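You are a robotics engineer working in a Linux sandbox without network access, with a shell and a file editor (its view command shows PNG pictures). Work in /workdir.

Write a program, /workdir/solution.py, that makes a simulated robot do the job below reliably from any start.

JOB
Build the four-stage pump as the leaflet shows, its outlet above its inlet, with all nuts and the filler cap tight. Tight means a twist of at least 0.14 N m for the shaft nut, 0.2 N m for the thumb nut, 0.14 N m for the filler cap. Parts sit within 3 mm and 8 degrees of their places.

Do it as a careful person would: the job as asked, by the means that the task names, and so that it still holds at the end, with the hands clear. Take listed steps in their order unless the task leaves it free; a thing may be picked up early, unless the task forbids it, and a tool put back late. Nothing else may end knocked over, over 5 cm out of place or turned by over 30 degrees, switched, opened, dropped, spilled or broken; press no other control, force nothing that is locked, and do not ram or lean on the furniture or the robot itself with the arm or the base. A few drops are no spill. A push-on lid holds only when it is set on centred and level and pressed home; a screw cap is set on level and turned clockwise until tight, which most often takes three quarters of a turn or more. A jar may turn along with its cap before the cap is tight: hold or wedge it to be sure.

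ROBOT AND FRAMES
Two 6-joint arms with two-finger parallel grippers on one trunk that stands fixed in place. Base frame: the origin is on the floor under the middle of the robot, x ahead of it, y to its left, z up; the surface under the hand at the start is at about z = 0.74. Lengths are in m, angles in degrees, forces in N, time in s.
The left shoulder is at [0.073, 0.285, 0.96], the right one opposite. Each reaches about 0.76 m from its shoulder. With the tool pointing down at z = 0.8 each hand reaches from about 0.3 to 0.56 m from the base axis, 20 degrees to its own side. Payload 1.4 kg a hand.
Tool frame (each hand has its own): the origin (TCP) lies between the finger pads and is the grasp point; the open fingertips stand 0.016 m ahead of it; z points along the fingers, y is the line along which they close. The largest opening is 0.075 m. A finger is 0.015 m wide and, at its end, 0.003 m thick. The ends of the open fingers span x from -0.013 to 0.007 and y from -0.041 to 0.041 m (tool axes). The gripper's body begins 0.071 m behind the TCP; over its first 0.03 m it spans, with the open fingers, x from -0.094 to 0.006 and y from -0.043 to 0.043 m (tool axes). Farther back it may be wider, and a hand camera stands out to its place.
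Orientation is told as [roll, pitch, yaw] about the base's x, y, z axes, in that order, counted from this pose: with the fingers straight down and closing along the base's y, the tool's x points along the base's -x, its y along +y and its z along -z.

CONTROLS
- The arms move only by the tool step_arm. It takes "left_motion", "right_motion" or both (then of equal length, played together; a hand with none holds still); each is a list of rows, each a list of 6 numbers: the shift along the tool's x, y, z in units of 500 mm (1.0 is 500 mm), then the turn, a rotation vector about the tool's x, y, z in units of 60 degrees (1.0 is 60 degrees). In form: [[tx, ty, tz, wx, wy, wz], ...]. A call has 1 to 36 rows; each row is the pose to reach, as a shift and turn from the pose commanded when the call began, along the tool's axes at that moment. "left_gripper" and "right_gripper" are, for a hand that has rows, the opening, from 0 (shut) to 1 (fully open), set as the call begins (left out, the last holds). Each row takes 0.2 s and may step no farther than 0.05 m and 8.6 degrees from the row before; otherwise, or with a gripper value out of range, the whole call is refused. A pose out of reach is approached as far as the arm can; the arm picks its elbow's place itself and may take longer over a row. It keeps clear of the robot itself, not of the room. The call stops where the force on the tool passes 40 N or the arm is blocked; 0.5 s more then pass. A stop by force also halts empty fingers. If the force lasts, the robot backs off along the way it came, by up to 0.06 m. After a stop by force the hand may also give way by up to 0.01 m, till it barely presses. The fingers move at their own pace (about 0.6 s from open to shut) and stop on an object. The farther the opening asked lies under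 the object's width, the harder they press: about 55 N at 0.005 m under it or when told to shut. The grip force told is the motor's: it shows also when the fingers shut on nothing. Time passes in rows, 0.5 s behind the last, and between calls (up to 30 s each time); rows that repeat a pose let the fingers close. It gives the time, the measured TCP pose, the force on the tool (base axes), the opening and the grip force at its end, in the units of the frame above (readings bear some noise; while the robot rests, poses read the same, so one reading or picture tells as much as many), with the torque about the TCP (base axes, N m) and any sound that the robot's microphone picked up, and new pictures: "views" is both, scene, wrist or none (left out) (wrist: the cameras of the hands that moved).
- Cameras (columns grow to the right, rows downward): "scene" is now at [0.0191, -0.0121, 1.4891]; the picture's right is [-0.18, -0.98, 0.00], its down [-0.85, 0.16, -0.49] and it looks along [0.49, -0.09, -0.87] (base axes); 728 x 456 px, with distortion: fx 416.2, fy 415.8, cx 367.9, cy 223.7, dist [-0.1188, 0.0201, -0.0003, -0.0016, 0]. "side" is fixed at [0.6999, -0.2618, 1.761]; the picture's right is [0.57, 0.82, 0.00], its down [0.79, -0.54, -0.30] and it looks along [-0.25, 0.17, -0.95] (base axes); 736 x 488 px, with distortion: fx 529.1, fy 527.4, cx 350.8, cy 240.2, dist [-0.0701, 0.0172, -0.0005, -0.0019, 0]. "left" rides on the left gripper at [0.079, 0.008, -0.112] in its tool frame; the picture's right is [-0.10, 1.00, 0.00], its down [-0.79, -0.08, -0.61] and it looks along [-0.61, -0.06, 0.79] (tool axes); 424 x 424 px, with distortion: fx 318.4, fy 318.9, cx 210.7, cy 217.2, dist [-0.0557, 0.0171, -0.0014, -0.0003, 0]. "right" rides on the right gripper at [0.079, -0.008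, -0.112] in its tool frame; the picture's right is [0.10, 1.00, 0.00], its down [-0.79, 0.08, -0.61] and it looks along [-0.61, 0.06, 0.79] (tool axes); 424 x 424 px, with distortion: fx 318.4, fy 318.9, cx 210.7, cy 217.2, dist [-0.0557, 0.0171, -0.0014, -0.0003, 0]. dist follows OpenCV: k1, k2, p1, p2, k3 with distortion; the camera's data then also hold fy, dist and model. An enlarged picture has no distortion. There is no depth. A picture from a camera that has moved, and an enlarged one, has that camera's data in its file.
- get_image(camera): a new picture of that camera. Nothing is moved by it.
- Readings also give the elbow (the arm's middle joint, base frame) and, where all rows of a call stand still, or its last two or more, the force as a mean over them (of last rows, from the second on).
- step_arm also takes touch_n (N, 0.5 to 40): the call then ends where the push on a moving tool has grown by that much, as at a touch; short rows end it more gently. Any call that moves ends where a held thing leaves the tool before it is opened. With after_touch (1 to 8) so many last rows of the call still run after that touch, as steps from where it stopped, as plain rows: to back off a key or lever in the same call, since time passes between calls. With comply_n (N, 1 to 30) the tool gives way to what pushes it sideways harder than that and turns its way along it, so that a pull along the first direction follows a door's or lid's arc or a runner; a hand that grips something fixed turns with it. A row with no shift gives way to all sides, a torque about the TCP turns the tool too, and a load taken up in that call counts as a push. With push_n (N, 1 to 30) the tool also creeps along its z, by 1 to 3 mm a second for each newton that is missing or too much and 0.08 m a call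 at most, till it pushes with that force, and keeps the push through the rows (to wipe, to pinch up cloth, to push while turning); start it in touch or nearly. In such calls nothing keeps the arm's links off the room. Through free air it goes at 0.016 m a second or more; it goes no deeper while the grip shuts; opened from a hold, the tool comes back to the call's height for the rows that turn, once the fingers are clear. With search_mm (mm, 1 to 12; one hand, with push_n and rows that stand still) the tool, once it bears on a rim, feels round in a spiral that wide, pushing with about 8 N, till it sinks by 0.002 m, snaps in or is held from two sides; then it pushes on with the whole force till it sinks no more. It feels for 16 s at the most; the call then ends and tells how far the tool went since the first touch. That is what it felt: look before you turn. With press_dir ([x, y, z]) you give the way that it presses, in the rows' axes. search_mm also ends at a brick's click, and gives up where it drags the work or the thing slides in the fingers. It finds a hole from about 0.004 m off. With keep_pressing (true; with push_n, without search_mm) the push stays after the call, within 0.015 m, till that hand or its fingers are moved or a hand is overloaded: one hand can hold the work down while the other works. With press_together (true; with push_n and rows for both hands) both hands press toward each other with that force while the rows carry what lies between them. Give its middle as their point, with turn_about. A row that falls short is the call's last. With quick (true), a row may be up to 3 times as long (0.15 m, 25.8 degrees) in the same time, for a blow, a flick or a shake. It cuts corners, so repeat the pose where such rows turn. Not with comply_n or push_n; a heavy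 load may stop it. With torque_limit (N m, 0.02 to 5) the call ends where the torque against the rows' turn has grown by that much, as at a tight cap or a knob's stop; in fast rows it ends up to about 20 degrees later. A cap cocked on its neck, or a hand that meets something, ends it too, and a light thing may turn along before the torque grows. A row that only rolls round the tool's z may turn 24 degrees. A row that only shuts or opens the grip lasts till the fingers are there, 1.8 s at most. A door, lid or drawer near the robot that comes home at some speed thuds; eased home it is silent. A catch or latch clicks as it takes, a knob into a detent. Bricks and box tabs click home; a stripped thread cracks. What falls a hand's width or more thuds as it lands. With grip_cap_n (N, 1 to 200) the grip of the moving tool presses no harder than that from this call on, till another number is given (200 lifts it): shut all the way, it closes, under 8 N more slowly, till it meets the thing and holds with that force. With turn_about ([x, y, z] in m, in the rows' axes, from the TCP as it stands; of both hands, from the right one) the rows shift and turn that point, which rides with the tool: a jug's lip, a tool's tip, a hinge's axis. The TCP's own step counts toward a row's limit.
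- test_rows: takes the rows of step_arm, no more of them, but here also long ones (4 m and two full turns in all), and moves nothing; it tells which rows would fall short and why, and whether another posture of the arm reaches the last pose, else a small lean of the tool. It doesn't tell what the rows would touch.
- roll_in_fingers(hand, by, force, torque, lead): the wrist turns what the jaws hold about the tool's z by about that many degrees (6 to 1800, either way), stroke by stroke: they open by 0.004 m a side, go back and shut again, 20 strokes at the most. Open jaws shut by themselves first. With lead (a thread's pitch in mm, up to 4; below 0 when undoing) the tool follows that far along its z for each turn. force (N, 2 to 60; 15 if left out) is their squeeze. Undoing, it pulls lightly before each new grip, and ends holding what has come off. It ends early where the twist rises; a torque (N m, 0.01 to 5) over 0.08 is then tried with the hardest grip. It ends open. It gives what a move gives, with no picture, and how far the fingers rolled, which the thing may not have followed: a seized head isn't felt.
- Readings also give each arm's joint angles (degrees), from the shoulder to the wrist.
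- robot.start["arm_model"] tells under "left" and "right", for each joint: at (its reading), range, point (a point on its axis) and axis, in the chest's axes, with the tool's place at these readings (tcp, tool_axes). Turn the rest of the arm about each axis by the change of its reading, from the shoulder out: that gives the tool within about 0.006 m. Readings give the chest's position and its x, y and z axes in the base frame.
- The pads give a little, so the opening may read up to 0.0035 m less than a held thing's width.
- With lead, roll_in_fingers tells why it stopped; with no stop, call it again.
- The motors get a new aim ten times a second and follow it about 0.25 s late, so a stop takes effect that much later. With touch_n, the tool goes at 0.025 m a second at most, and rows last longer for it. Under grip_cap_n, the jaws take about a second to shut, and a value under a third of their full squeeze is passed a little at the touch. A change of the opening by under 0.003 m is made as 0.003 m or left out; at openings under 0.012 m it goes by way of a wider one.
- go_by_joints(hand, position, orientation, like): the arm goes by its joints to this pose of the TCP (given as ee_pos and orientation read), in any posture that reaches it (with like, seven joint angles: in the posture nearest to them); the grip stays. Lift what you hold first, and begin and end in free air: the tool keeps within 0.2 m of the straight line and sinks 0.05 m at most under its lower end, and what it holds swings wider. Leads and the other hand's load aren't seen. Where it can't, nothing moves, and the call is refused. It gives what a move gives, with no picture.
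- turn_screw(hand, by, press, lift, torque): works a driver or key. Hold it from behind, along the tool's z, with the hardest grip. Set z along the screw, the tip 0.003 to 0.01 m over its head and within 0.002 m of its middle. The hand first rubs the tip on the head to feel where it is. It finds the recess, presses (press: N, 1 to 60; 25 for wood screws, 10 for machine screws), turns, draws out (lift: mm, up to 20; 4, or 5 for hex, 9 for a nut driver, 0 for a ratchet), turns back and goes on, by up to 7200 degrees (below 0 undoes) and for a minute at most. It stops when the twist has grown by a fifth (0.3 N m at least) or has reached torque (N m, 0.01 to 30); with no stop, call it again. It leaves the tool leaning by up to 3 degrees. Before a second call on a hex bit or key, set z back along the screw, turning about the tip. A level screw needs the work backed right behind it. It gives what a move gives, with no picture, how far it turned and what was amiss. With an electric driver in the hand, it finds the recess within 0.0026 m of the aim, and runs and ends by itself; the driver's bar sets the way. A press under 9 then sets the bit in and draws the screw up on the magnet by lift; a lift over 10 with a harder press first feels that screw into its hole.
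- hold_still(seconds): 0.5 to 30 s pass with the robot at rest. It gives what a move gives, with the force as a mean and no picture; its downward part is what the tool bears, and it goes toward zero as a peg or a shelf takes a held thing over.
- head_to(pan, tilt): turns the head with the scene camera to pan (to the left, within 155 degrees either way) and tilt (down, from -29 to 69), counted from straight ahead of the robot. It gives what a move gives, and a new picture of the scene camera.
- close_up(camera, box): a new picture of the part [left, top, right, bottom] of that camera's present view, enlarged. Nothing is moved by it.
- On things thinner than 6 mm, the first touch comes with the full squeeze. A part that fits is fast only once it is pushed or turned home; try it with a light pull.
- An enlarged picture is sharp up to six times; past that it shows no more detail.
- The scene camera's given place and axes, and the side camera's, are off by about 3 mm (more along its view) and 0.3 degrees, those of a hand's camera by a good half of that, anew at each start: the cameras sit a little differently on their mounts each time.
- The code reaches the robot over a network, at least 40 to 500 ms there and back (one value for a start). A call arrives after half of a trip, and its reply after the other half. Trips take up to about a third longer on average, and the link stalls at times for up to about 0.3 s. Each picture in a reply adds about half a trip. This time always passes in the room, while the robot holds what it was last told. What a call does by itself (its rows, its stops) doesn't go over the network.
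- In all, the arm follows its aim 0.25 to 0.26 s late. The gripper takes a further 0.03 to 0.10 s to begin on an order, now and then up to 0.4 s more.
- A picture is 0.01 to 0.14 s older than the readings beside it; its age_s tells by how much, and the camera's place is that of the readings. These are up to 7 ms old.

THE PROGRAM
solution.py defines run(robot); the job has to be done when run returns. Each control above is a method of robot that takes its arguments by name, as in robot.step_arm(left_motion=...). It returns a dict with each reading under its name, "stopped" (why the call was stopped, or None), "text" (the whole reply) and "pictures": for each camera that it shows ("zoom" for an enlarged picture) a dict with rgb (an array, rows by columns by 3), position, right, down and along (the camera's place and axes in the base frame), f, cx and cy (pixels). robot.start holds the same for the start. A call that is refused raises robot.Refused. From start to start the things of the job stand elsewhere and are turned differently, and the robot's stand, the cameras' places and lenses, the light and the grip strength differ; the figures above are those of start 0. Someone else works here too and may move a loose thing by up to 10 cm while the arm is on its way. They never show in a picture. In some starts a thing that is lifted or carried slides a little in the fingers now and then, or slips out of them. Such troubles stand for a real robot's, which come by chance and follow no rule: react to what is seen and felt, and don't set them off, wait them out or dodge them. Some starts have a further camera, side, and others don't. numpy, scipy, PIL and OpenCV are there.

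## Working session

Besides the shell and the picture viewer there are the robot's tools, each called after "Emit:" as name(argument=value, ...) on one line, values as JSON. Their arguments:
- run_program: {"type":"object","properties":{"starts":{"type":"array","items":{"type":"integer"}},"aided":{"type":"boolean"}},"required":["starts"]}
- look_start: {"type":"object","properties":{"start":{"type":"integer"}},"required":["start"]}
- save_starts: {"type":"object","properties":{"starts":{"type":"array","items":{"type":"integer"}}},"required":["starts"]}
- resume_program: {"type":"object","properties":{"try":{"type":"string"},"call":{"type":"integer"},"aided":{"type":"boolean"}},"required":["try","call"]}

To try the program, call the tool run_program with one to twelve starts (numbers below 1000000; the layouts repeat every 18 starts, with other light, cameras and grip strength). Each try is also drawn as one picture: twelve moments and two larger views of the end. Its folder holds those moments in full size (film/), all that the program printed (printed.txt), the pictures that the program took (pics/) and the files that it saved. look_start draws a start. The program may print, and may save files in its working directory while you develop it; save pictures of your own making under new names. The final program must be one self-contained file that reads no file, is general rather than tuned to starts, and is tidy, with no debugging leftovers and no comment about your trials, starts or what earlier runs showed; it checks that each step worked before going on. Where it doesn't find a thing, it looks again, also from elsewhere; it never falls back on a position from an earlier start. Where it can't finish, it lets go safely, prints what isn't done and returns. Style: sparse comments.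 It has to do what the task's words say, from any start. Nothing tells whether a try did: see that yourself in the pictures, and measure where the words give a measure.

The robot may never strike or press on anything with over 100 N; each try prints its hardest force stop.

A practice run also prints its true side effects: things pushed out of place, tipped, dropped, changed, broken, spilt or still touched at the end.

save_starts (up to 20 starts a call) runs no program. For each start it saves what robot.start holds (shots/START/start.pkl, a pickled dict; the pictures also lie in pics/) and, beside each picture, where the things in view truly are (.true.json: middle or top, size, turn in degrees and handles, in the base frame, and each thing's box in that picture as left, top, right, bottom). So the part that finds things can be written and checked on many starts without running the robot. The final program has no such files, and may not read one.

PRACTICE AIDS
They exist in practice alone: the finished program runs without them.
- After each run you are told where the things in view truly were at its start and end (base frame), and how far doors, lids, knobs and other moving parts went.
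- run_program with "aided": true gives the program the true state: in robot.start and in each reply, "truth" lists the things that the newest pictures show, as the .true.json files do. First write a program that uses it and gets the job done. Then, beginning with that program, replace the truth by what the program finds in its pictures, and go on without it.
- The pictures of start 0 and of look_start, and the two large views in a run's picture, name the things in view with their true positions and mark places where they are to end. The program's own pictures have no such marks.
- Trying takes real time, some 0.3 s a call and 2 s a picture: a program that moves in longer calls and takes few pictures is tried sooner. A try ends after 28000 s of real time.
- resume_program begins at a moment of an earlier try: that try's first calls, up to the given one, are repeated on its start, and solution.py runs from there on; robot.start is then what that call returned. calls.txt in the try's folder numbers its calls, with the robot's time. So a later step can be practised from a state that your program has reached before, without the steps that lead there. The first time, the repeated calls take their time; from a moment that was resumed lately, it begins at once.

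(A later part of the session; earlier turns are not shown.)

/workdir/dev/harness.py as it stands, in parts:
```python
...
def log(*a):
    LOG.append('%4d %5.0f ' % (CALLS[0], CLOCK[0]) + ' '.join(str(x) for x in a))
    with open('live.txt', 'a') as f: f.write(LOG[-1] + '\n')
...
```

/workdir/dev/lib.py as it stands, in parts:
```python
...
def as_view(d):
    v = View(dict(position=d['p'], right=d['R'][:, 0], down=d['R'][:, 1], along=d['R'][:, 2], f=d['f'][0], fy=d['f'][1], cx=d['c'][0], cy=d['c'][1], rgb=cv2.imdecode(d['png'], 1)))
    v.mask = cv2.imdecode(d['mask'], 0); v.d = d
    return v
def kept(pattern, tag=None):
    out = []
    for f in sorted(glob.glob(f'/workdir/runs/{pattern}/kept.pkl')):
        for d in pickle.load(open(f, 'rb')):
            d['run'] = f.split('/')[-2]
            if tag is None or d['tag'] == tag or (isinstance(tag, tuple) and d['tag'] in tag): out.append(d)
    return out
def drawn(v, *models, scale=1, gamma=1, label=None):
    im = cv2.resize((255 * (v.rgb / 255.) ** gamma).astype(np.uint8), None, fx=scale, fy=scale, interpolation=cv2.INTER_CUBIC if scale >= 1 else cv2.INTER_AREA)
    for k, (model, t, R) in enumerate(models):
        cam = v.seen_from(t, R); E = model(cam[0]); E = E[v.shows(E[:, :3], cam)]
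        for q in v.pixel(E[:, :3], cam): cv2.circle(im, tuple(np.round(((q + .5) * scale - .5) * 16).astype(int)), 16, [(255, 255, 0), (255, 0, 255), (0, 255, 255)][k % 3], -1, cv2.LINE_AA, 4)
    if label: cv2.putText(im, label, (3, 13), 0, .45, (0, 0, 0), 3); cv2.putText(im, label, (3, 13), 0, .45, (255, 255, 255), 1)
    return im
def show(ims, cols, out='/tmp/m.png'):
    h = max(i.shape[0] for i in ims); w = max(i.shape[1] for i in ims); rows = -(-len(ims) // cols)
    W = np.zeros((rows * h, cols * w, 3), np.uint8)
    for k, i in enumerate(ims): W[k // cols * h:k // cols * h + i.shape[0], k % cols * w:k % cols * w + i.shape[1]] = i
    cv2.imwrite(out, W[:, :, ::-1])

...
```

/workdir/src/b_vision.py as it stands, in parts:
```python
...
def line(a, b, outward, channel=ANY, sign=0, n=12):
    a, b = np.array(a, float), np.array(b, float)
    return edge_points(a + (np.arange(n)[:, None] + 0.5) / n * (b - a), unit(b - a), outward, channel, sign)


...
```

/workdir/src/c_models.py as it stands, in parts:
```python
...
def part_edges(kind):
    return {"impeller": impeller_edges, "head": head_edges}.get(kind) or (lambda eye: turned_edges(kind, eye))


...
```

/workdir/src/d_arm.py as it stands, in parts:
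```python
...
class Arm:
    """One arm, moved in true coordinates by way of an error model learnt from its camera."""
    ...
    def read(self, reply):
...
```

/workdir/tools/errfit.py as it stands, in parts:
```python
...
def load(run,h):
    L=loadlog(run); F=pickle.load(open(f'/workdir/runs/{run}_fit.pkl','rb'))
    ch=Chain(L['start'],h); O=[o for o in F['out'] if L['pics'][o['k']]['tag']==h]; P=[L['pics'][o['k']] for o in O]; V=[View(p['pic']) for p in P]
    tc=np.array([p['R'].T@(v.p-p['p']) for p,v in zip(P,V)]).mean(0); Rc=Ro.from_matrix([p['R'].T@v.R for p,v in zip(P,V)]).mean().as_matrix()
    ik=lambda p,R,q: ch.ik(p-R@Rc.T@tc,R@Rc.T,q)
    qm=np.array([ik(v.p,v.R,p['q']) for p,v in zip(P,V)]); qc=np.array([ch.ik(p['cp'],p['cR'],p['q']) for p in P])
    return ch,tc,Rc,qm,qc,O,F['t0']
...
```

```bash
cd /workdir; cp solution.py bak/sol_026.py; ls runs/026_start1/film | tail -4; python3 - <<'E'
import cv2,glob,numpy as np
ims=[]
for n in (1,3,17):
    fs=sorted(glob.glob(f'/workdir/runs/026_start{n}/film/*')); print(fs[-3:], cv2.imread(fs[-1]).shape)
E
cat runs/026_start1/printed.txt | tail -5; grep -n -A42 "CHECKPOINT 9 " runs/026_start7/log.txt | cut -c1-220
```

```text
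08_1061s.png
09_1305s.png
10_1796s.png
11_2060s.png
['/workdir/runs/026_start1/film/09_1305s.png', '/workdir/runs/026_start1/film/10_1796s.png', '/workdir/runs/026_start1/film/11_2060s.png'] (400, 640, 3)
['/workdir/runs/026_start3/film/09_1335s.png', '/workdir/runs/026_start3/film/10_1647s.png', '/workdir/runs/026_start3/film/11_1933s.png'] (400, 640, 3)
['/workdir/runs/026_start17/film/09_2103s.png', '/workdir/runs/026_start17/film/10_2457s.png', '/workdir/runs/026_start17/film/11_2811s.png'] (400, 640, 3)
323 the sleeve is not where it was
calls 1342 clock 2060 real 1777 cpu 103
302: 414   580 CHECKPOINT 9 414
303- 414   580 go left spare 1.9 route [1]
304- 416   584 go left spare 27.6 route [0]
305- 418   587 sight diffuser 0.70 [-0.17  4.85  2.09] [0.63 0.23 0.4 ]
306- 418   587 plan diffuser left {'cost': 2.083, 'lean': 22.5, 'pick': 39.41, 'place': -60.59, 'lowest': 0.101}
307- 418   587 go left spare 2.0 route [0]
308- 420   589 sight diffuser 0.73 [-0.71  0.44  0.3 ] [0.55 0.31 0.31]
309- 422   592    >> step_arm None left hand out of reach, approached as far as the arm can: row 1 (row 1: the arm would meet the robot's body; short by 0.004 m and 0.0 degrees)
310- 423   593    >> step_arm None left hand out of reach, approached as far as the arm can: row 3 (row 3: the arm would meet the robot's body; short by 0.004 m and 1.0 degrees)
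311- 424   594    >> step_arm None left hand out of reach, approached as far as the arm can: row 2 (row 2: the arm would meet the robot's body; short by 0.004 m and 0.0 degrees)
312- 425   595    >> step_arm None left hand out of reach, approached as far as the arm can: row 2 (row 2: the arm would meet the robot's body; short by 0.004 m and 0.0 degrees)
313- 426   596    >> step_arm None left hand out of reach, approached as far as the arm can: row 2 (row 2: the arm would meet the robot's body; short by 0.004 m and 0.0 degrees)
314- 427   598 gripped diffuser miss 12.3 width 50.0 [ 1.22  0.65 12.22] [-0.3 -0.1 -0.2]
315- 427   598 TROUBLE the fingers missed the diffuser
316- 427   598 CHECKPOINT t9.0 427
317- 428   599 go left spare 2.0 route [0]
318- 430   602 go left spare 3.4 route [0]
319- 432   605 pump 0.68 [1.04 0.21 0.42] [ 0.09  0.15 -0.09]
320- 433   605 on post diffuser 0.17 [ -0.21   0.22 101.51] [-0.12  0.54 -0.67]
321- 434   605 pump 0.69 [0.95 0.2  0.31] [ 0.08  0.12 -0.06]
322- 435   605 on post diffuser 0.14 [ -0.3    0.01 112.77] [ 0.09 -0.14 -0.64]
323- 435   605 go left spare 3.6 route [0]
324- 437   608 pump 0.67 [1.16 0.85 1.07] [-0.    0.15 -0.02]
325- 438   608 on post diffuser 0.19 [ -0.57  -0.03 103.17] [ 0.46 -0.19 -0.64]
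326- 439   608 pump 0.69 [0.95 0.8  0.64] [ 0.02  0.08 -0.  ]
327- 440   608 on post diffuser 0.16 [ -0.2   -0.36 112.53] [ 0.52  0.22 -0.61]
328- 440   608 go left spare 5.4 route [1]
329- 443   613 identify [0.26 0.42] 10 None 0.42
330- 444   613 identify [0.23 0.44] 8 None 0.42
331- 445   613 identify [0.29 0.43] 7 None 0.42
332- 445   613 go left spare 27.7 route [0]
333- 447   617 sight diffuser 0.69 [ 0.43 -0.33 -0.19] [0.53 0.26 0.31]
334- 447   617 plan diffuser left {'cost': 2.083, 'lean': 22.5, 'pick': 39.41, 'place': -60.59, 'lowest': 0.101}
335- 447   617 go left spare 2.0 route [0]
336- 449   619 sight diffuser 0.73 [ 0.1  -0.69  0.08] [0.56 0.33 0.26]
337- 452   625    >> step_arm None left hand out of reach, approached as far as the arm can: row 4 (row 4: the arm would meet the robot's body; short by 0.003 m and 1.0 degrees)
338- 453   626    >> step_arm None left hand out of reach, approached as far as the arm can: row 1 (row 1: the arm would meet the robot's body; short by 0.004 m and 0.0 degrees)
339- 454   627    >> step_arm None left hand out of reach, approached as far as the arm can: row 2 (row 2: the arm would meet the robot's body; short by 0.004 m and 1.0 degrees)
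340- 455   628    >> step_arm None left hand out of reach, approached as far as the arm can: row 2 (row 2: the arm would meet the robot's body; short by 0.004 m and 1.0 degrees)
341- 456   629    >> step_arm None left hand out of reach, approached as far as the arm can: row 2 (row 2: the arm would meet the robot's body; short by 0.004 m and 1.0 degrees)
342- 457   630    >> step_arm None left hand out of reach, approached as far as the arm can: row 2 (row 2: the arm would meet the robot's body; short by 0.004 m and 1.0 degrees)
343- 458   631 gripped diffuser miss 14.7 width 50.0 [-0.45 -0.28 14.67] [ 1.3  0.3 -0.2]
344- 458   631 TROUBLE the fingers missed the diffuser
```

View /workdir/runs/026_start1/film.png

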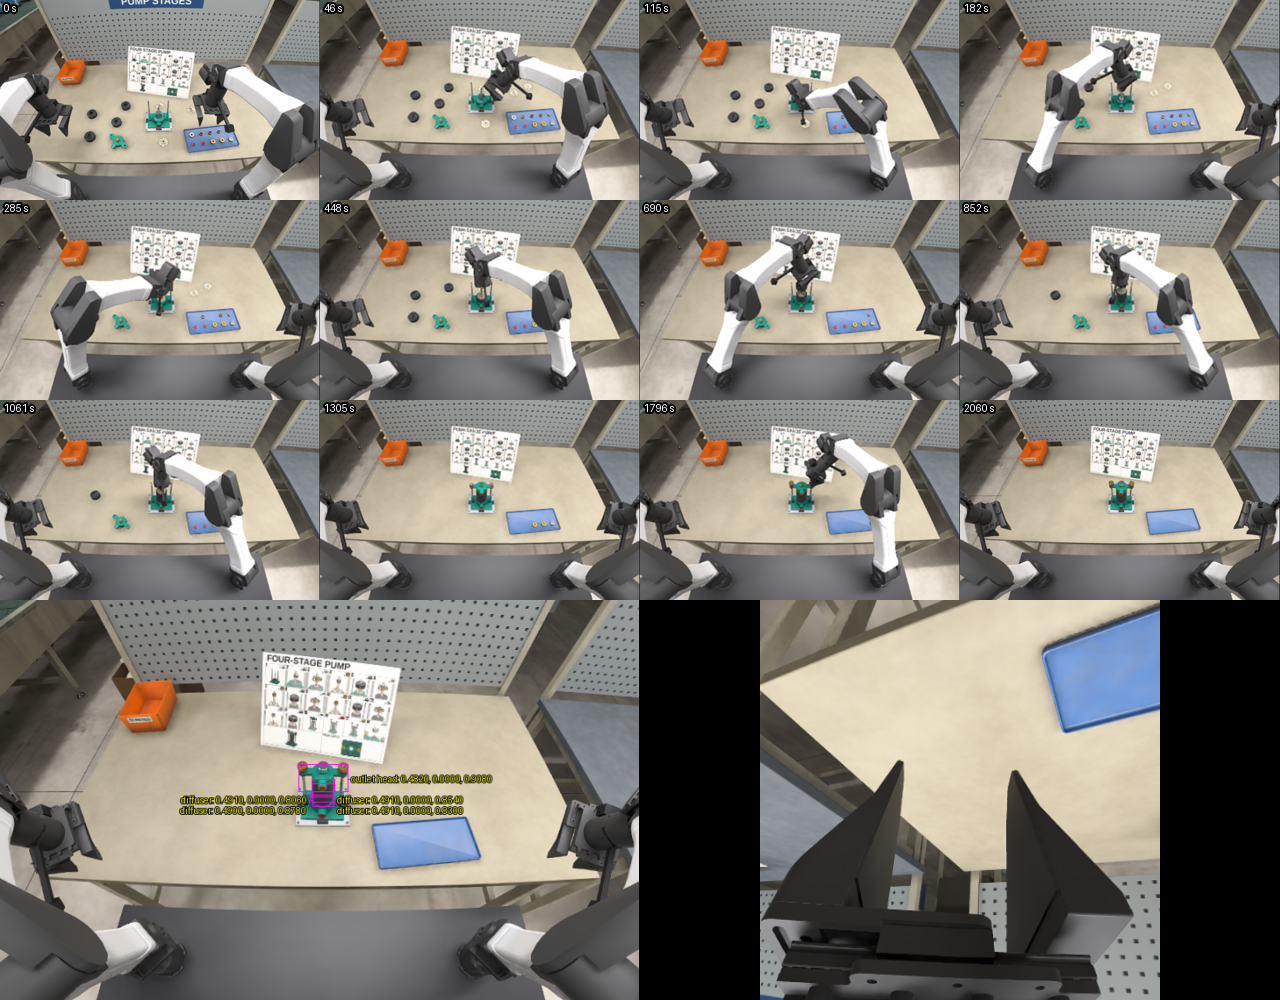

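```bash
cd /workdir; sed -n '/CHECKPOINT 16 /,$p' runs/026_start3/log.txt | grep -v " go \|identify\|>> " | cut -c1-170 | awk 'NR<200' | grep -v "stroke.*True" | tail -75; grep -c "stroke.*True" runs/026_start3/log.txt
```

```text
 929  1456 held thumb nut 0.73 [ 0.53 -0.07 -0.09] [ 0.21 -0.06 -0.13]
 930  1456 pump 0.70 [1.   2.4  1.85] [-0.14  0.08  0.09]
 932  1459 lined up 0.7
 933  1459 held thumb nut 0.76 [ 0.07  0.03 -0.12] [-0.04  0.04 -0.02]
 934  1459 pump 0.71 [0.71 2.12 1.62] [-0.1   0.14  0.02]
 939  1467 lined up 0.4
 940  1467 held thumb nut 0.75 [ 0.08 -0.03 -0.1 ] [ 0.04  0.05 -0.04]
 941  1467 pump 0.70 [0.24 0.89 1.56] [-0.1   0.09  0.  ]
 942  1469 lower 194.2 [0.35 0.06 0.09] [ 1.5 -0.6  1.4]
 943  1471 lower 186.7 [ 0.6  -0.25  1.07] [ 2.  -0.2  1.9]
 943  1471 first turn 90 z 187.8
 947  1480 pump 0.76 [-0.29 -0.33  0.94] [ 0.01 -0.01 -0.1 ]
 948  1480 on post thumb nut 0.70 [  0.37 -49.99 187.9 ] [ 0.09 -0.05 -4.82]
 948  1480 strokes left 37.5 39.3373724852824 -100.6626275147176
 950  1484 pump 0.74 [-2.06  0.54  1.31] [-0.1  -0.24  0.11]
 952  1487 pump 0.73 [-0.78 -0.82  1.54] [-0.04 -0.   -0.08]
 954  1490 pump 0.66 [-0.16  1.06  1.32] [-0.25 -0.1  -0.06]
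 956  1492 pump 0.69 [0.3  1.94 1.69] [-0.26 -0.04 -0.06]
 957  1492 on post thumb nut 0.71 [  0.12 -49.76 188.05] [-0.23  0.21 -3.73]
 974  1542 pump 0.68 [-0.32  1.04  1.55] [-0.32 -0.09 -0.06]
 975  1542 on post thumb nut 0.71 [  0.21 -49.83 186.02] [-0.16  0.32 -4.45]
 992  1590 pump 0.68 [-0.53  0.87  1.28] [-0.23 -0.14 -0.08]
 993  1590 on post thumb nut 0.77 [  0.43 -49.82 184.25] [-0.3   0.27 -0.57]
1010  1640 pump 0.67 [-0.72  0.51  1.2 ] [-0.27 -0.23 -0.06]
1011  1640 on post thumb nut 0.77 [  0.58 -49.92 182.56] [-0.34  0.23  0.49]
1025  1688 stroke z 181.1 to -19 False [1.15 2.19 0.86] [ 0.5 -0.6  0.4] [ 0.14 -0.01  0.01] 0.024
1029  1694 stroke z 181.0 to 36 False [1.22 0.92 0.79] [-4.6  5.5 -3.9] [ 0.1   0.03 -0.17] 0.024
1032  1699 pump 0.76 [0.57 0.34 1.14] [-0.06  0.04 -0.04]
1033  1699 on post thumb nut 0.74 [  0.13 -49.98 180.66] [0.01 0.06 2.01]
1033  1699 strokes left 20.0 59.3373724852824 -90.6626275147176
1035  1702 pump 0.65 [-0.43  0.33  0.29] [ 0.04 -0.48  0.15]
1037  1706 pump 0.68 [-0.09 -0.59  1.31] [ 0.11 -0.05 -0.07]
1039  1709 pump 0.73 [0.65 1.09 1.03] [-0.25 -0.06  0.04]
1041  1711 pump 0.71 [1.36 2.67 1.39] [-0.32  0.07  0.06]
1042  1711 on post thumb nut 0.68 [  0.35  50.24 181.06] [-0.41  0.2   4.  ]
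1044  1723 stroke z 181.1 to -75 False [-0.55  4.85 -0.2 ] [ 5.5 -1.8  2.5] [ 0.01 -0.07 -0.15] 0.0243
1048  1732 stroke z 181.0 to 44 False [ 2.29  1.51 -0.42] [-5.4  3.1 -2.4] [ 0.07 -0.05 -0.11] 0.024
1049  1733 strokes left 37.5 39.3373724852824 -100.6626275147176
1051  1739 pump 0.70 [-1.86 -0.87  1.14] [ 0.04 -0.16 -0.09]
1053  1742 pump 0.72 [-0.06 -0.32  1.7 ] [-0.07  0.06 -0.11]
1055  1745 pump 0.68 [0.28 0.71 1.12] [-0.06  0.11 -0.12]
1057  1747 pump 0.66 [1.05 2.28 1.65] [-0.28  0.17 -0.11]
1058  1747 on post thumb nut 0.74 [  0.06 -49.67 180.56] [-0.26  0.23  1.58]
1060  1751 stroke z 180.6 to 36 False [-1.82 -1.   -1.55] [-11.   11.3  -0.7] [-0.21 -0.1  -0.22] 0.0243
1064  1756 stroke z 181.0 to 36 False [2.6  2.15 1.  ] [-3.4  5.1 -2.9] [ 0.09  0.04 -0.02] 0.024
1065  1757 CHECKPOINT 18 1065
1071  1768 sight cap 0.78 [-5.34 -0.63  8.87] [-0.59  0.01  1.48]
1071  1768 plan cap left {'cost': 2.221, 'lean': 42.5, 'pick': -60.663, 'place': -0.663, 'lowest': 0.185}
1073  1770 sight cap 0.76 [-3.22 -0.73 -0.15] [-0.3   0.1   1.27]
1083  1787 gripped cap miss 4.3 width 28.0 [ 2.49 -0.61  2.68] [-2.7  4.6 -0.2]
1086  1792 held cap 0.76 [ 1.22 -0.07 -0.58] [-0.46 -0.01 -0.37]
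1087  1792 pump 0.63 [1.29 2.44 1.92] [-0.11  0.22 -0.07]
1092  1800 lined up 0.9
1093  1800 held cap 0.83 [ 0.19  0.07 -0.3 ] [-0.46  0.08 -0.48]
1094  1800 pump 0.63 [1.09 1.9  2.25] [-0.1   0.18 -0.08]
1096  1803 lined up 0.6
1097  1803 held cap 0.83 [ 0.08  0.02 -0.13] [-0.33  0.01 -0.31]
1098  1803 pump 0.63 [1.05 1.96 2.03] [-0.09  0.2  -0.08]
1099  1805 lined up 0.9
1100  1807 lower 183.3 [ 0.57 -0.24  1.37] [ 0.3 -1.2  1.5]
1100  1807 first turn 90 z 184.7
1104  1817 pump 0.54 [0.21 0.06 1.59] [-0.02  0.16 -0.31]
1105  1817 on post cap 0.86 [  0.36   0.1  185.  ] [-0.01  0.07 -4.81]
1105  1817 strokes left 22.5 49.3373724852824 -95.6626275147176
1107  1820 pump 0.49 [-0.29  0.78  0.46] [-0.16 -0.28 -0.06]
1109  1824 pump 0.54 [ 0.09 -0.3   1.82] [ 0.05  0.07 -0.3 ]
1111  1827 pump 0.52 [0.81 1.4  0.76] [-0.13  0.15 -0.16]
1113  1829 pump 0.53 [1.78 3.13 0.88] [-0.21  0.31 -0.12]
1114  1829 on post cap 0.84 [ -0.     0.14 185.4 ] [-0.    0.16 -4.52]
1131  1880 pump 0.53 [1.27 1.34 0.43] [-0.08  0.24 -0.14]
1132  1880 on post cap 0.80 [ -0.29  -0.2  183.15] [ 0.08  0.18 -5.88]
1142  1914 stroke z 182.1 to -73 False [-0.55  2.71 -0.12] [ 7.3 -2.1  3.4] [ 0.03  0.11 -0.19] 0.0272
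1146  1922 stroke z 181.7 to 48 False [ 1.69  1.33 -1.77] [-2.8  1.7 -1.6] [-0.02 -0.07 -0.11] 0.0272
1149  1926 pump 0.43 [1.1  1.74 1.91] [-0.09  0.17 -0.29]
1150  1926 on post cap 0.82 [  0.28   0.11 180.76] [0.14 0.04 4.54]
48
```

```bash
cd /workdir; grep -B46 "TROUBLE the collar" runs/026_start17/log.txt | grep -v " go " | cut -c1-170
```

```text
 988  1472 sight collar 0.87 [-0.64  0.04  0.27] [-0.8  -0.2  -0.15]
 995  1482 gripped collar miss 1.6 width 16.5 [ 0.92 -0.67  1.25] [ 0.8 -1.1  1. ]
 998  1486 held collar 0.78 [ 0.42  0.03 -0.39] [ 0.3  -1.03 -0.29]
 999  1486 pump 0.68 [1.56 2.88 1.18] [-0.25  0.04  0.14]
1004  1495 lined up 2.2
1005  1495 held collar 0.75 [ 0.22  0.02 -0.38] [-0.    0.13  0.  ]
1006  1495 pump 0.67 [0.58 0.96 1.49] [-0.25 -0.04  0.14]
1011  1504 lined up 1.1
1012  1504 held collar 0.76 [ 0.1   0.02 -0.16] [-0.02  0.01  0.02]
1013  1504 pump 0.67 [0.63 0.65 1.5 ] [-0.23 -0.04  0.11]
1018  1514 lined up 3.4
1019  1515 lower 194.2 [ 0.26 -0.54  2.78] [-0.6  0.8 -0.4]
1021  1522 wiggled [1.3  1.9  1.31] [ 4.3 -3.1  4.5]
1022  1524 lower 193.0 [ 0.47 -0.07  2.77] [-1.5  1.6  0.8]
1024  1531 wiggled [1.82 1.03 4.66] [-2.7  1.7 -0.1]
1027  1541 wiggled [1.89 0.59 5.42] [-0.7 -0.2 -0.1]
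1030  1544 held collar 0.79 [ 0.06  0.04 -0.09] [-0.06  0.03  0.06]
1031  1544 pump 0.72 [0.69 0.74 1.45] [-0.19 -0.03  0.06]
1036  1554 lined up 1.8
1037  1554 held collar 0.77 [ 0.01  0.01 -0.06] [-0.01 -0.04  0.01]
1038  1554 pump 0.67 [1.11 1.87 1.01] [-0.24  0.01  0.11]
1043  1562 lined up 2.6
1044  1562 held collar 0.76 [ 0.06 -0.02 -0.07] [-0.04  0.08  0.04]
1045  1562 pump 0.69 [0.92 1.71 1.2 ] [-0.23 -0.01  0.13]
1050  1570 lined up 1.4
1051  1571 lower 194.2 [ 0.95 -0.49  3.43] [ 1.2 -0.2  0.3]
1053  1579 wiggled [0.93 0.35 3.2 ] [-0.6  0.5  0.4]
1055  1589 wiggled [1.09 0.97 1.56] [-11.9   6.1  -3.2]
1056  1590 lower 193.0 [ 0.47 -0.59  3.29] [-1.5  0.1  0. ]
1058  1598 wiggled [ 1.01 -1.03  4.04] [-2.5  1.3  0.6]
1060  1607 wiggled [1.   0.52 2.94] [-4.7  2.4 -1. ]
1063  1610 held collar 0.75 [ 0.05 -0.02 -0.06] [-0.09  0.16  0.09]
1064  1610 pump 0.71 [0.68 0.46 1.13] [-0.19 -0.01  0.05]
1069  1621 lined up 1.9
1070  1621 held collar 0.77 [-0.    0.03 -0.02] [-0.   -0.01  0.  ]
1071  1621 pump 0.68 [0.6  0.77 1.28] [-0.22 -0.01  0.1 ]
1076  1629 lined up 1.8
1077  1629 held collar 0.77 [-0.01  0.03  0.05] [-0.05  0.02  0.05]
1078  1629 pump 0.67 [0.35 0.5  1.02] [-0.19 -0.03  0.1 ]
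1083  1638 lined up 2.4
1084  1640 lower 194.2 [ 1.14 -0.61  4.22] [ 6.6 -4.1  1.4]
1086  1648 wiggled [ 1.28 -0.38  2.82] [-2.9  1.5 -0.5]
1088  1657 wiggled [ 1.16 -0.63  3.6 ] [ 1.5 -1.1 -0.4]
```

```bash
cd /workdir; cat > dev/sum.py <<'E'
import re,sys,glob,numpy as np
def vecs(l): return [np.array(v.split(),float) for v in re.findall(r'\[([-\d. e+]+)\]',l)]
for f in sorted(glob.glob(f'/workdir/runs/{sys.argv[1]}/log.txt')):
    out=[]; step=None; L=open(f).read().split('\n'); last=None; wig=0; lows={}
    for l in L:
        w=l.split()
        if len(w)<3: continue
        if w[2]=='CHECKPOINT' and w[3].isdigit(): step=w[3]
        say=lambda s: out.append(f'{step}@{w[0]}:{s}')
        if w[2]=='gripped':
            m=float(w[w.index('miss')+1])
            if m>2.5: say(f'miss{m}')
        elif w[2]=='held':
            v=vecs(l); sc=float([x for x in w if re.match(r'-?\d\.\d\d$',x)][0])
            if np.linalg.norm(v[0])>2.2 or np.linalg.norm(v[1])>4 or sc<.5: say('held %.2f %.1fmm %.0fdeg'%(sc,np.linalg.norm(v[0]),np.linalg.norm(v[1])))
        elif w[2]=='lined': last=float(w[4])
        elif w[2]=='lower' and last is not None:
            if last>1.5: say(f'lined{last}')
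            last=None
        elif w[2]=='wiggled':
            if out and out[-1].startswith(f'{step}@') and 'wig' in out[-1]: out[-1]+='+'
            else: say('wig')
        elif w[2]=='go' and float(w[5])<-1: say('spare'+w[5])
        elif w[2]=='TROUBLE': say('TROUBLE '+' '.join(w[3:])[:40])
        elif w[2] in('set','hooked','pulled','press'): say(w[2])
        elif w[2]=='>>' and 'torque' not in l and 'twist' not in l and w[3]!='go_by_joints':
            t=' '.join(w[4:]); t='body' if "robot's body" in t else t[:70]
            if not(out and out[-1].endswith(t)): say(t)
        elif w[2]=='sight':
            sc=float([x for x in w if re.match(r'-?\d\.\d\d$',x)][0])
            if sc<.55: say('sight %.2f'%sc)
        elif w[2]=='pump' and re.match(r'-?\d\.\d\d$',w[3]) and float(w[3])<.4: say('pump'+w[3])
    print(f.split('/')[-2],'; '.join(out)[:int(sys.argv[2]) if len(sys.argv)>2 else 1500])
E
python3 dev/sum.py '026*' 2200; grep -h ">>" runs/026_start3/log.txt | cut -c12-150 | sed 's/[0-9.]\+/N/g' | sort | uniq -c | sort -rn | head
```

```text
026_start1 0@101:lined1.6; 1@133:held 0.48 2.6mm 1deg; 1@147:held 0.48 0.1mm 0deg; 1@154:lined4.3; 1@156:wig; 3@252:wig+++; 4@284:miss3.9; 5@323:sight 0.01; 5@323:TROUBLE the sleeve is not where it was; 6@424:wig+; 7@444:sight 0.53; 10@593:held 0.49 1.6mm 0deg; 11@647:lined2.0; 12@802:lined3.5; 13@860:lined2.7; 16@999:lined2.2; 18@1338:pump0.39
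026_start17 0@66:sight 0.38; 1@125:set; 3@253:wig+; 7@407:set; 8@492:lined1.9; 10@589:lined1.8; 11@628:held 0.46 0.8mm 2deg; 12@835:miss6.6; 12@861:wig+++; 13@914:lined2.5; 13@917:wig; 14@969:wig; 15@1019:lined3.4; 15@1021:wig++++++; 15@1084:lined2.4; 15@1086:wig+; 15@1089:TROUBLE the collar does not go onto its post; 15@1094:set; 15@1140:wig+++++; 16@1198:sight 0.43; 16@1200:sight 0.41; 16@1210:miss2.6; 16@1231:wig+++; 16@1279:lined4.6; 16@1282:wig+; 16@1285:TROUBLE the thumb nut does not go onto its post; 16@1291:set; 17@1431:sight 0.53; 17@1442:miss3.6; 17@1461:lined2.0
026_start3 3@203:wig; 6@307:held 0.66 2.3mm 1deg; 10@443:set; 11@523:wig+; 12@617:spare-3.0; 12@619:spare-1.6; 12@631:spare-3.7; 12@653:wig+; 13@684:set; 18@1083:miss4.3
026_start7 3@205:wig+; 4@216:spare-6.0; 4@228:spare-7.7; 4@251:lined1.7; 9@422:body; 9@427:miss12.3; 9@427:TROUBLE the fingers missed the diffuser; 9@452:body; 9@458:miss14.7; 9@458:TROUBLE the fingers missed the diffuser; 9@483:body; 9@488:miss14.8; 9@488:TROUBLE the fingers missed the diffuser; 9@512:body; 9@517:miss13.4; 9@517:TROUBLE the fingers missed the diffuser; 9@543:body; 9@548:miss14.9; 9@548:TROUBLE the fingers missed the diffuser; 9@572:body; 9@580:miss15.2; 9@580:TROUBLE the fingers missed the diffuser; 9@604:body; 9@609:miss11.8; 9@609:TROUBLE the fingers missed the diffuser; 9@635:body; 9@640:miss15.3; 9@640:TROUBLE the fingers missed the diffuser
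      6    >> step_arm stopped in row N (left hand): the torque grew by the amount asked; the commanded pose is now the measured one stopped in row
      4    >> step_arm stopped in row N (left hand): the torque grew by the amount asked; the commanded pose is now the measured one stopped in ro
```

```bash
cd /workdir; grep "plan collar\|plan thumb" runs/026_start17/log.txt | cut -c1-150; python3 - <<'E'
import pickle,numpy as np
np.set_printoptions(precision=2,suppress=True,linewidth=200)
M=pickle.load(open('/workdir/runs/026_start17/moves.pkl','rb')); D=180/np.pi
for c,hand,aim0,q0,goal,aim1,q1,sp,keep,held in M:
    if 1000<=c<=1022: print(c,hand,'want',(goal-q0)*D,'moved',(q1-q0)*D,'aim-q',(aim1-q1)*D)
    if c==1000: print(q1*D)
E
```

```text
 936  1399 plan collar left {'cost': 3.221, 'lean': 37.5, 'pick': -45.164, 'place': -5.164, 'lowest': 0.173}
 986  1470 plan collar left {'cost': 3.598, 'lean': 45.0, 'pick': -50.164, 'place': -10.164, 'lowest': 0.173}
1120  1694 plan collar left {'cost': 3.57, 'lean': 45.0, 'pick': 4.836, 'place': -10.164, 'lowest': 0.173}
1198  1825 plan thumb nut left {'cost': 1.343, 'lean': 42.5, 'pick': -60.164, 'place': -0.164, 'lowest': 0.189}
1316  2009 plan thumb nut left {'cost': 1.123, 'lean': 40.0, 'pick': -5.164, 'place': -5.164, 'lowest': 0.189}
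1431  2242 plan thumb nut left {'cost': 1.467, 'lean': 50.0, 'pick': -60.164, 'place': -5.164, 'lowest': 0.189}
1000 left want [ 0.52  1.88 -2.34  1.68 -0.72 -0.3 ] moved [ 0.34  1.56 -2.28  1.3  -0.15 -0.12] aim-q [ 0.29  0.65 -0.28  0.58 -0.82 -0.4 ]
[-27.7   44.7  -34.07 -52.07  13.64  12.95]
1001 left want [0.03 0.16 0.33 0.   0.   0.  ] moved [ 0.22  0.34  0.4   0.37 -0.24 -0.01] aim-q [ 0.1   0.47  0.16  0.22 -0.58 -0.38]
1002 left want [-0.13 -0.02 -0.44  0.    0.    0.  ] moved [-0.25  0.35 -0.98  0.24  0.15 -0.03] aim-q [ 0.   -0.05  0.32 -0.03 -0.73 -0.36]
1003 left want [ 0.08 -0.23  0.26  0.    0.    0.  ] moved [ 0.2  -0.25  0.4  -0.35 -0.09  0.02] aim-q [-0.   -0.31  0.18  0.32 -0.63 -0.38]
1004 left want [-0.09 -0.16  0.24  0.    0.    0.  ] moved [-0.26 -0.18 -0.14  0.63  0.07  0.02] aim-q [ 0.04 -0.31  0.6  -0.3  -0.7  -0.4 ]
1007 left want [-0.05  0.09  0.28 -0.63 -0.24  0.  ] moved [-0.02  0.13 -0.08 -0.5  -0.03 -0.  ] aim-q [-0.15  0.29  0.58 -0.33 -0.46 -0.2 ]
1008 left want [-0.09  0.04  0.2   0.    0.    0.  ] moved [-0.09  0.01  0.57 -0.55  0.04  0.08] aim-q [-0.15  0.35  0.21  0.22 -0.5  -0.28]
1009 left want [-0.   -0.24  0.22  0.    0.    0.  ] moved [-0.07 -0.03 -0.47  0.54  0.11 -0.09] aim-q [-0.08 -0.54  0.91 -0.32 -0.61 -0.18]
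1010 left want [0.03 0.06 0.11 0.   0.   0.  ] moved [ 0.15 -0.06  1.21 -0.82  0.    0.02] aim-q [ 0.    0.18 -0.23  0.5  -0.61 -0.21]
1011 left want [-0.12 -0.28 -0.22  0.    0.    0.  ] moved [-0.16 -0.32 -0.33  0.09 -0.09  0.01] aim-q [-0.07 -0.3  -0.11  0.41 -0.52 -0.21]
1014 left want [ 0.11  0.5  -0.77  0.62 -0.27  0.05] moved [ 0.16  0.12 -0.52  0.36  0.03  0.57] aim-q [ 0.07  0.7  -0.47  0.47 -0.54 -0.3 ]
1015 left want [-0.09  0.24  0.06  0.    0.    0.  ] moved [-0.13  0.55 -0.03  0.14 -0.03 -0.07] aim-q [-0.08  0.39  0.18  0.32 -0.52 -0.23]
1016 left want [ 0.04 -0.24 -0.07  0.    0.    0.  ] moved [ 0.15 -0.06 -0.81  0.46 -0.03  0.07] aim-q [ 0.01 -0.51  0.52 -0.13 -0.48 -0.3 ]
1017 left want [-0.09  0.04  0.26  0.    0.    0.  ] moved [-0.15 -0.09  0.24 -0.1   0.05  0.01] aim-q [-0.06 -0.03  0.54 -0.03 -0.54 -0.31]
1018 left want [0.04 0.08 0.12 0.   0.   0.  ] moved [ 0.14 -0.03  1.03 -0.77  0.01  0.02] aim-q [ 0.03  0.44 -0.37  0.73 -0.55 -0.33]
1019 left want [-0.06 -0.07  1.02 -1.1  -0.3  -0.54] moved [-0.14 -0.02  0.38 -0.61 -0.05 -0.31] aim-q [-0.03 -0.38  0.87 -0.69 -0.49 -0.45]
1020 left want [ 0.09 -0.05  0.65 -0.49 -0.24 -0.23] moved [ 0.11 -0.13  0.32 -0.48  0.27 -0.08] aim-q [ 0.09 -0.25  0.54 -0.21 -0.76 -0.37]
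1021 left want [-0.03  0.08  0.32 -0.01 -0.51 -0.15] moved [ 0.07 -0.18  0.7  -0.49 -0.04 -0.11] aim-q [-0.21  0.59 -0.16  0.28 -0.72 -0.26]
1022 left want [-0.09  0.25 -0.1   0.21 -0.47 -0.04] moved [-0.2   0.04 -0.14  0.11 -0.02  0.  ] aim-q [-0.01  0.54 -0.18  0.29 -0.7  -0.26]
```

```bash
cd /workdir; cat > /tmp/q.py <<'E'
import pickle,numpy as np,glob
np.set_printoptions(precision=2,suppress=True,linewidth=200); D=180/np.pi
for f in sorted(glob.glob('/workdir/runs/026*/moves.pkl')):
    M=pickle.load(open(f,'rb')); rows=[]
    for c,hand,aim0,q0,goal,aim1,q1,sp,keep,held in M:
        if keep==4 and abs(goal-q0)[3:].max()<1e-9: rows.append(np.r_[c,q0[2]*D+76,hand=='left',(q1-q0)[3:]*D,(q1-goal)[:3]*D,(aim1-q1)*D])
    r=np.array(rows); print(f.split('/')[-2],len(r))
    for lo,hi in ((0,45),(45,60),(60,80),(80,100),(100,180)):
        for h in (0,1):
            k=(r[:,1]>=lo)&(r[:,1]<hi)&(r[:,2]==h)
            if k.sum()>3: print('  bend',lo,hi,'LR'[1-h],k.sum(),'wrist moved rms',np.sqrt((r[k,3:6]**2).mean(0)),'miss rms',np.sqrt((r[k,6:9]**2).mean(0)),'aim-q mean',r[k,9:].mean(0))
E
python3 /tmp/q.py; sed -n '1008,1012p' runs/026_start17/calls.txt | cut -c1-300
```

```text
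026_start1 209
  bend 0 45 R 13 wrist moved rms [0.6  0.14 0.08] miss rms [0.07 0.35 0.78] aim-q mean [-0.   -0.03  0.31 -0.14  0.07 -0.02]
  bend 0 45 L 32 wrist moved rms [0.36 0.12 0.1 ] miss rms [0.11 0.23 0.58] aim-q mean [ 0.07 -0.45  0.32 -0.31 -0.11  0.01]
  bend 45 60 R 37 wrist moved rms [0.39 0.05 0.07] miss rms [0.08 0.16 0.39] aim-q mean [-0.05  0.1  -0.27 -0.1  -0.08 -0.09]
  bend 45 60 L 19 wrist moved rms [0.33 0.09 0.15] miss rms [0.07 0.22 0.4 ] aim-q mean [ 0.11 -0.9  -0.08 -0.79  0.38 -0.03]
  bend 60 80 R 27 wrist moved rms [0.3  0.11 0.06] miss rms [0.08 0.11 0.26] aim-q mean [-0.02 -0.01  0.05 -0.19 -0.05  0.08]
  bend 60 80 L 5 wrist moved rms [0.22 0.06 0.02] miss rms [0.02 0.12 0.2 ] aim-q mean [ 0.24 -0.08 -0.17 -0.05 -0.38  0.03]
  bend 80 100 L 31 wrist moved rms [0.26 0.11 0.15] miss rms [0.09 0.11 0.15] aim-q mean [-0.02 -0.06  0.01 -0.31  0.05  0.05]
  bend 100 180 R 32 wrist moved rms [0.38 0.11 0.09] miss rms [0.08 0.19 0.16] aim-q mean [ 0.06 -0.07  0.25 -0.17 -0.12 -0.21]
  bend 100 180 L 13 wrist moved rms [0.38 0.13 0.1 ] miss rms [0.12 0.22 0.18] aim-q mean [ 0.07 -0.   -0.01 -0.14  0.02  0.01]
026_start17 288
  bend 0 45 R 33 wrist moved rms [0.52 0.12 0.12] miss rms [0.08 0.33 0.63] aim-q mean [ 0.03 -0.34 -0.51 -0.54 -0.21 -0.06]
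  bend 0 45 L 58 wrist moved rms [0.49 0.09 0.05] miss rms [0.1  0.24 0.82] aim-q mean [-0.02 -0.04  0.32  0.09 -0.47 -0.23]
  bend 45 60 R 11 wrist moved rms [0.49 0.11 0.13] miss rms [0.09 0.21 0.32] aim-q mean [ 0.02  0.44 -0.33  0.49 -0.03 -0.01]
  bend 45 60 L 65 wrist moved rms [0.31 0.12 0.1 ] miss rms [0.1  0.23 0.38] aim-q mean [ 0.02  0.19 -0.36  0.17 -0.32 -0.24]
  bend 60 80 L 77 wrist moved rms [0.27 0.13 0.11] miss rms [0.09 0.14 0.31] aim-q mean [ 0.01 -0.34  0.27 -0.15 -0.19 -0.06]
  bend 80 100 L 17 wrist moved rms [0.43 0.06 0.09] miss rms [0.08 0.14 0.23] aim-q mean [ 0.03 -0.19  0.45  0.15 -0.53 -0.15]
  bend 100 180 R 5 wrist moved rms [0.41 0.14 0.13] miss rms [0.07 0.13 0.24] aim-q mean [ 0.03 -0.13  0.03 -0.17 -0.04 -0.05]
  bend 100 180 L 19 wrist moved rms [0.43 0.16 0.09] miss rms [0.09 0.14 0.2 ] aim-q mean [ 0.13  0.24 -0.18  0.19 -0.16 -0.23]
026_start3 189
  bend 0 45 R 6 wrist moved rms [0.35 0.17 0.09] miss rms [0.04 0.19 0.36] aim-q mean [-0.08  0.19 -0.12  0.02  0.03  0.07]
  bend 0 45 L 17 wrist moved rms [0.4  0.13 0.13] miss rms [0.1  0.21 0.59] aim-q mean [-0.17 -0.49  0.35 -0.42  0.   -0.14]
  bend 45 60 R 14 wrist moved rms [0.48 0.08 0.13] miss rms [0.11 0.14 0.53] aim-q mean [ 0.01 -0.19 -0.09 -0.17 -0.17 -0.07]
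  bend 45 60 L 58 wrist moved rms [0.31 0.11 0.1 ] miss rms [0.08 0.16 0.29] aim-q mean [-0.05 -0.12 -0.02 -0.   -0.18 -0.14]
  bend 60 80 R 5 wrist moved rms [0.46 0.12 0.19] miss rms [0.06 0.05 0.16] aim-q mean [0.04 0.53 0.05 0.29 0.14 0.13]
  bend 60 80 L 28 wrist moved rms [0.28 0.06 0.07] miss rms [0.09 0.14 0.36] aim-q mean [-0.06 -0.14 -0.07 -0.03 -0.16 -0.22]
  bend 80 100 L 14 wrist moved rms [0.25 0.11 0.09] miss rms [0.1  0.13 0.27] aim-q mean [-0.01 -0.22  0.15 -0.31 -0.21 -0.27]
  bend 100 180 R 6 wrist moved rms [0.5  0.09 0.09] miss rms [0.11 0.12 0.12] aim-q mean [-0.06  0.11 -0.07  0.06 -0.01 -0.02]
  bend 100 180 L 41 wrist moved rms [0.28 0.12 0.11] miss rms [0.1  0.15 0.19] aim-q mean [ 0.01  0.13 -0.25  0.03 -0.08 -0.1 ]
026_start7 130
  bend 0 45 L 9 wrist moved rms [0.45 0.11 0.11] miss rms [0.08 0.24 0.63] aim-q mean [-0.02  0.3  -0.49  0.25 -0.09 -0.08]
  bend 60 80 L 16 wrist moved rms [0.4  0.1  0.09] miss rms [0.08 0.16 0.45] aim-q mean [-0.04  0.14 -0.23  0.05 -0.05  0.11]
  bend 80 100 L 37 wrist moved rms [0.19 0.1  0.11] miss rms [0.11 0.15 0.2 ] aim-q mean [-0.03  0.06 -0.25  0.02 -0.04 -0.06]
  bend 100 180 L 68 wrist moved rms [0.23 0.12 0.1 ] miss rms [0.12 2.95 1.13] aim-q mean [-0.02  0.01 -0.06 -0.05  0.04  0.04]
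1008 1498.3 s step_arm
1009 1500.2 s step_arm
1010 1502.0 s step_arm
1011 1504.1 s step_arm
1012 1504.3 s close_up
```

```bash
cd /workdir; cat > /tmp/q.py <<'E'
import pickle,numpy as np,glob,cv2
np.set_printoptions(precision=2,suppress=True,linewidth=200); D=180/np.pi
rows=[]
for f in sorted(glob.glob('/workdir/runs/026*/moves.pkl')):
    M=pickle.load(open(f,'rb'))
    for c,hand,aim0,q0,goal,aim1,q1,sp,keep,held in M:
        if keep==4 and abs(goal-q0)[3:].max()<1e-9 and abs(aim1-q1).max()>0 and abs(q1-goal).max()*D<2: rows.append(np.r_[(aim1-aim0)*D,(q1-q0)*D,(aim0-q0)*D,(aim1-q1)*D,q0*D])
r=np.array(rows); da,dq,e0,e1,q=[r[:,6*k:6*k+6] for k in range(5)]
for lo,hi in ((0,50),(50,80),(80,180)):
    k=(q[:,2]+76>=lo)&(q[:,2]+76<hi)
    for j in (1,2,3):
        A=np.c_[da[k,1:3],e0[k,1:4],np.ones(k.sum())]; x=np.linalg.lstsq(A,dq[k,j],rcond=None)[0]
        print(lo,hi,k.sum(),'dq%d'%(j+1),x,'rms %.2f -> %.2f'%(dq[k,j].std(),(dq[k,j]-A@x).std()))
def sc(x,y,t):
    im=np.full((300,300,3),255,np.uint8); cv2.line(im,(150,0),(150,300),(200,)*3); cv2.line(im,(0,150),(300,150),(200,)*3)
    for a,b,c in zip(x,y,q[:,2]+76): cv2.circle(im,(int(150+a*100),int(150-b*100)),1,(0,0,255) if c<50 else (0,150,0) if c<80 else (255,0,0),-1)
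    cv2.putText(im,t,(3,14),0,.45,(0,0,0)); return im
cv2.imwrite('/tmp/m.png',np.hstack([sc(da[:,1]+da[:,2],dq[:,3],'dq4 vs cmd pitch'),sc(e0[:,3],dq[:,3],'dq4 vs e0'),sc(da[:,0],dq[:,0],'dq1 vs da1'),sc(da[:,1],dq[:,1],'dq2 vs da2')]))
E
python3 /tmp/q.py
```

```text
0 50 221 dq2 [ 0.33 -0.05  0.37 -0.07 -0.21  0.03] rms 0.34 -> 0.22
0 50 221 dq3 [ 0.36  1.02  0.04  0.39 -0.25 -0.02] rms 0.70 -> 0.43
0 50 221 dq4 [-0.28 -0.19 -0.27 -0.28  0.36 -0.03] rms 0.43 -> 0.34
50 80 306 dq2 [ 0.32 -0.1   0.36  0.18  0.06  0.04] rms 0.26 -> 0.15
50 80 306 dq3 [ 0.2   0.88 -0.04  0.16 -0.14  0.04] rms 0.49 -> 0.27
50 80 306 dq4 [-0.16 -0.21 -0.13 -0.09  0.42 -0.03] rms 0.31 -> 0.25
80 180 258 dq2 [ 0.54 -0.06  0.45  0.18  0.03  0.08] rms 0.46 -> 0.20
80 180 258 dq3 [ 0.11  0.65 -0.02  0.23 -0.04  0.01] rms 0.35 -> 0.17
80 180 258 dq4 [-0.11 -0.11 -0.16 -0.17  0.29 -0.03] rms 0.30 -> 0.26
```

View /tmp/m.png

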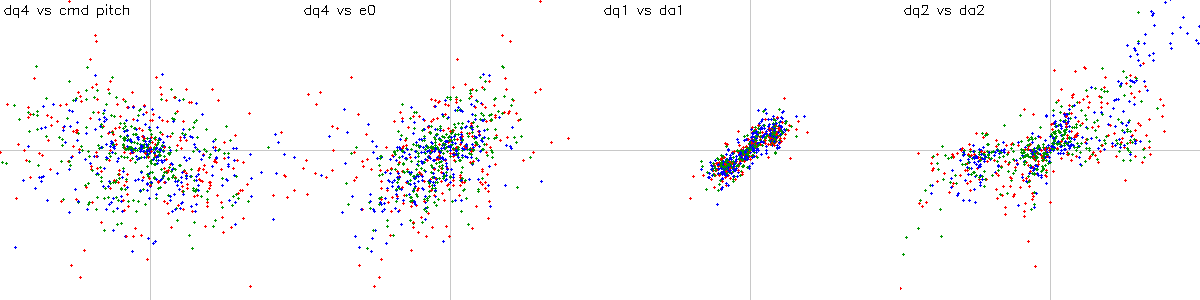

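```bash
cd /workdir; cat > /tmp/q.py <<'E'
exec(open('/workdir/dev/lib.py').read())
np.set_printoptions(precision=2); D=180/np.pi
rows=[]
for n,f in enumerate(sorted(glob.glob('/workdir/runs/026*/moves.pkl'))):
    M=pickle.load(open(f,'rb'))
    for c,hand,aim0,q0,goal,aim1,q1,sp,keep,held in M:
        if keep==1 and abs(aim1-q1).max()>0 and abs(q1-aim1).max()*D<2.5 and sp in(.2,.24,.08,.06,.04,.03) and held not in('head','diffuser'): rows.append(np.r_[(aim1-goal)*D,(aim1-q1)*D,q1,n*2+(hand=='left'),sp,(goal-q0)*D])
r=np.array(rows); lead,e,q=r[:,:6],r[:,6:12],r[:,12:18]; who=r[:,18]; sp=r[:,19]; dq=r[:,20:]
pitch=np.cumsum(q[:,1:4],1); reach=.264*np.sin(pitch[:,0])+.245*np.cos(pitch[:,1])+.06*np.sin(pitch[:,1])-.2*np.sin(pitch[:,2])
bend=q[:,2]*D+76
for j in range(6):
    full=(abs(abs(lead[:,j])-Arm.STICTION[j]*D)<.02)&(abs(dq[:,j])>.7); s=np.sign(lead[:,j])
    out=[]
    for lo,hi in ((0,.3),(.3,.42),(.42,.52),(.52,.7)):
        k=full&(reach>lo)&(reach<=hi); a,b=np.median(e[k&(s>0),j]),np.median(e[k&(s<0),j]); out.append('%.2f/%.2f sd%.2f'%((a-b)/2,(a+b)/2,(e[k,j]-np.where(s[k]>0,a,b)).std()))
    print('j',j+1,' | '.join(out), ' per arm', np.array([(np.median(e[full&(who==w)&(s>0),j])-np.median(e[full&(who==w)&(s<0),j]))/2 for w in range(8)]))
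E
python3 /tmp/q.py 2>/dev/null
```

```text
j 1 0.13/-0.00 sd0.26 | 0.16/0.03 sd0.21 | 0.11/-0.02 sd0.12 | 0.11/-0.02 sd0.12  per arm [0.11 0.1  0.12 0.11 0.16 0.11 0.17 0.13]
j 2 0.20/0.05 sd0.43 | 0.33/-0.01 sd0.17 | 0.41/0.03 sd0.35 | 0.46/-0.01 sd0.47  per arm [0.38 0.34 0.45 0.29 0.39 0.33 0.44 0.3 ]
j 3 0.29/-0.07 sd0.46 | 0.27/-0.06 sd0.26 | 0.32/-0.16 sd0.55 | 0.25/0.06 sd0.72  per arm [0.39 0.23 0.22 0.26 0.18 0.36 0.54 0.26]
j 4 0.26/-0.03 sd0.31 | 0.23/-0.01 sd0.37 | 0.27/0.04 sd0.47 | 0.09/-0.16 sd0.59  per arm [0.23 0.22 0.3  0.14 0.22 0.27 0.3  0.27]
j 5 0.17/0.00 sd0.24 | 0.16/-0.02 sd0.25 | 0.28/-0.14 sd0.26 | 0.26/-0.22 sd0.39  per arm [0.21 0.33 0.09 0.25 0.17 0.32 0.21 0.18]
j 6 0.16/-0.04 sd0.25 | 0.20/-0.05 sd0.30 | 0.30/-0.23 sd0.38 | 0.31/-0.27 sd0.39  per arm [0.42 0.24 0.14 0.33 0.16 0.23 0.26 0.21]
```

```bash
cd /workdir; cat > /tmp/q.py <<'E'
exec(open('/workdir/dev/lib.py').read())
ks=[d for d in kept('026*',('sight','held')) if .2<d['score']<.54]
ims=[]
for d in ks[:12]:
    v=as_view(d); ims.append(drawn(v,(part_edges(d['name']),d['t'],d['Rt']),scale=.62,label='%s %s %d %.2f'%(d['run'][9:],d['tag'],d['call'],d['score'])))
show(ims,5)
import collections
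S=collections.defaultdict(list)
for d in kept('026*',('sight','held','post')):
    if d['score']>.3: S[d['tag'],d['name']].append(d['score'])
for k in sorted(S): print(k,'%.2f %.2f'%(min(S[k]),np.median(S[k])),end='; ')
E
python3 /tmp/q.py
```

```text
('held', 'cap') 0.72 0.79; ('held', 'collar') 0.72 0.77; ('held', 'diffuser') 0.53 0.70; ('held', 'head') 0.54 0.68; ('held', 'impeller') 0.48 0.55; ('held', 'seal') 0.73 0.75; ('held', 'shaft nut') 0.46 0.71; ('held', 'sleeve') 0.71 0.76; ('held', 'thumb nut') 0.57 0.71; ('post', 'cap') 0.68 0.80; ('post', 'collar') 0.30 0.84; ('post', 'diffuser') 0.66 0.71; ('post', 'head') 0.68 0.70; ('post', 'impeller') 0.60 0.62; ('post', 'seal') 0.55 0.58; ('post', 'shaft nut') 0.39 0.67; ('post', 'sleeve') 0.72 0.75; ('post', 'thumb nut') 0.47 0.68; ('sight', 'cap') 0.73 0.76; ('sight', 'collar') 0.84 0.86; ('sight', 'diffuser') 0.66 0.74; ('sight', 'head') 0.67 0.76; ('sight', 'impeller') 0.53 0.65; ('sight', 'seal') 0.38 0.73; ('sight', 'shaft nut') 0.66 0.71; ('sight', 'sleeve') 0.79 0.85; ('sight', 'thumb nut') 0.41 0.74; 
```

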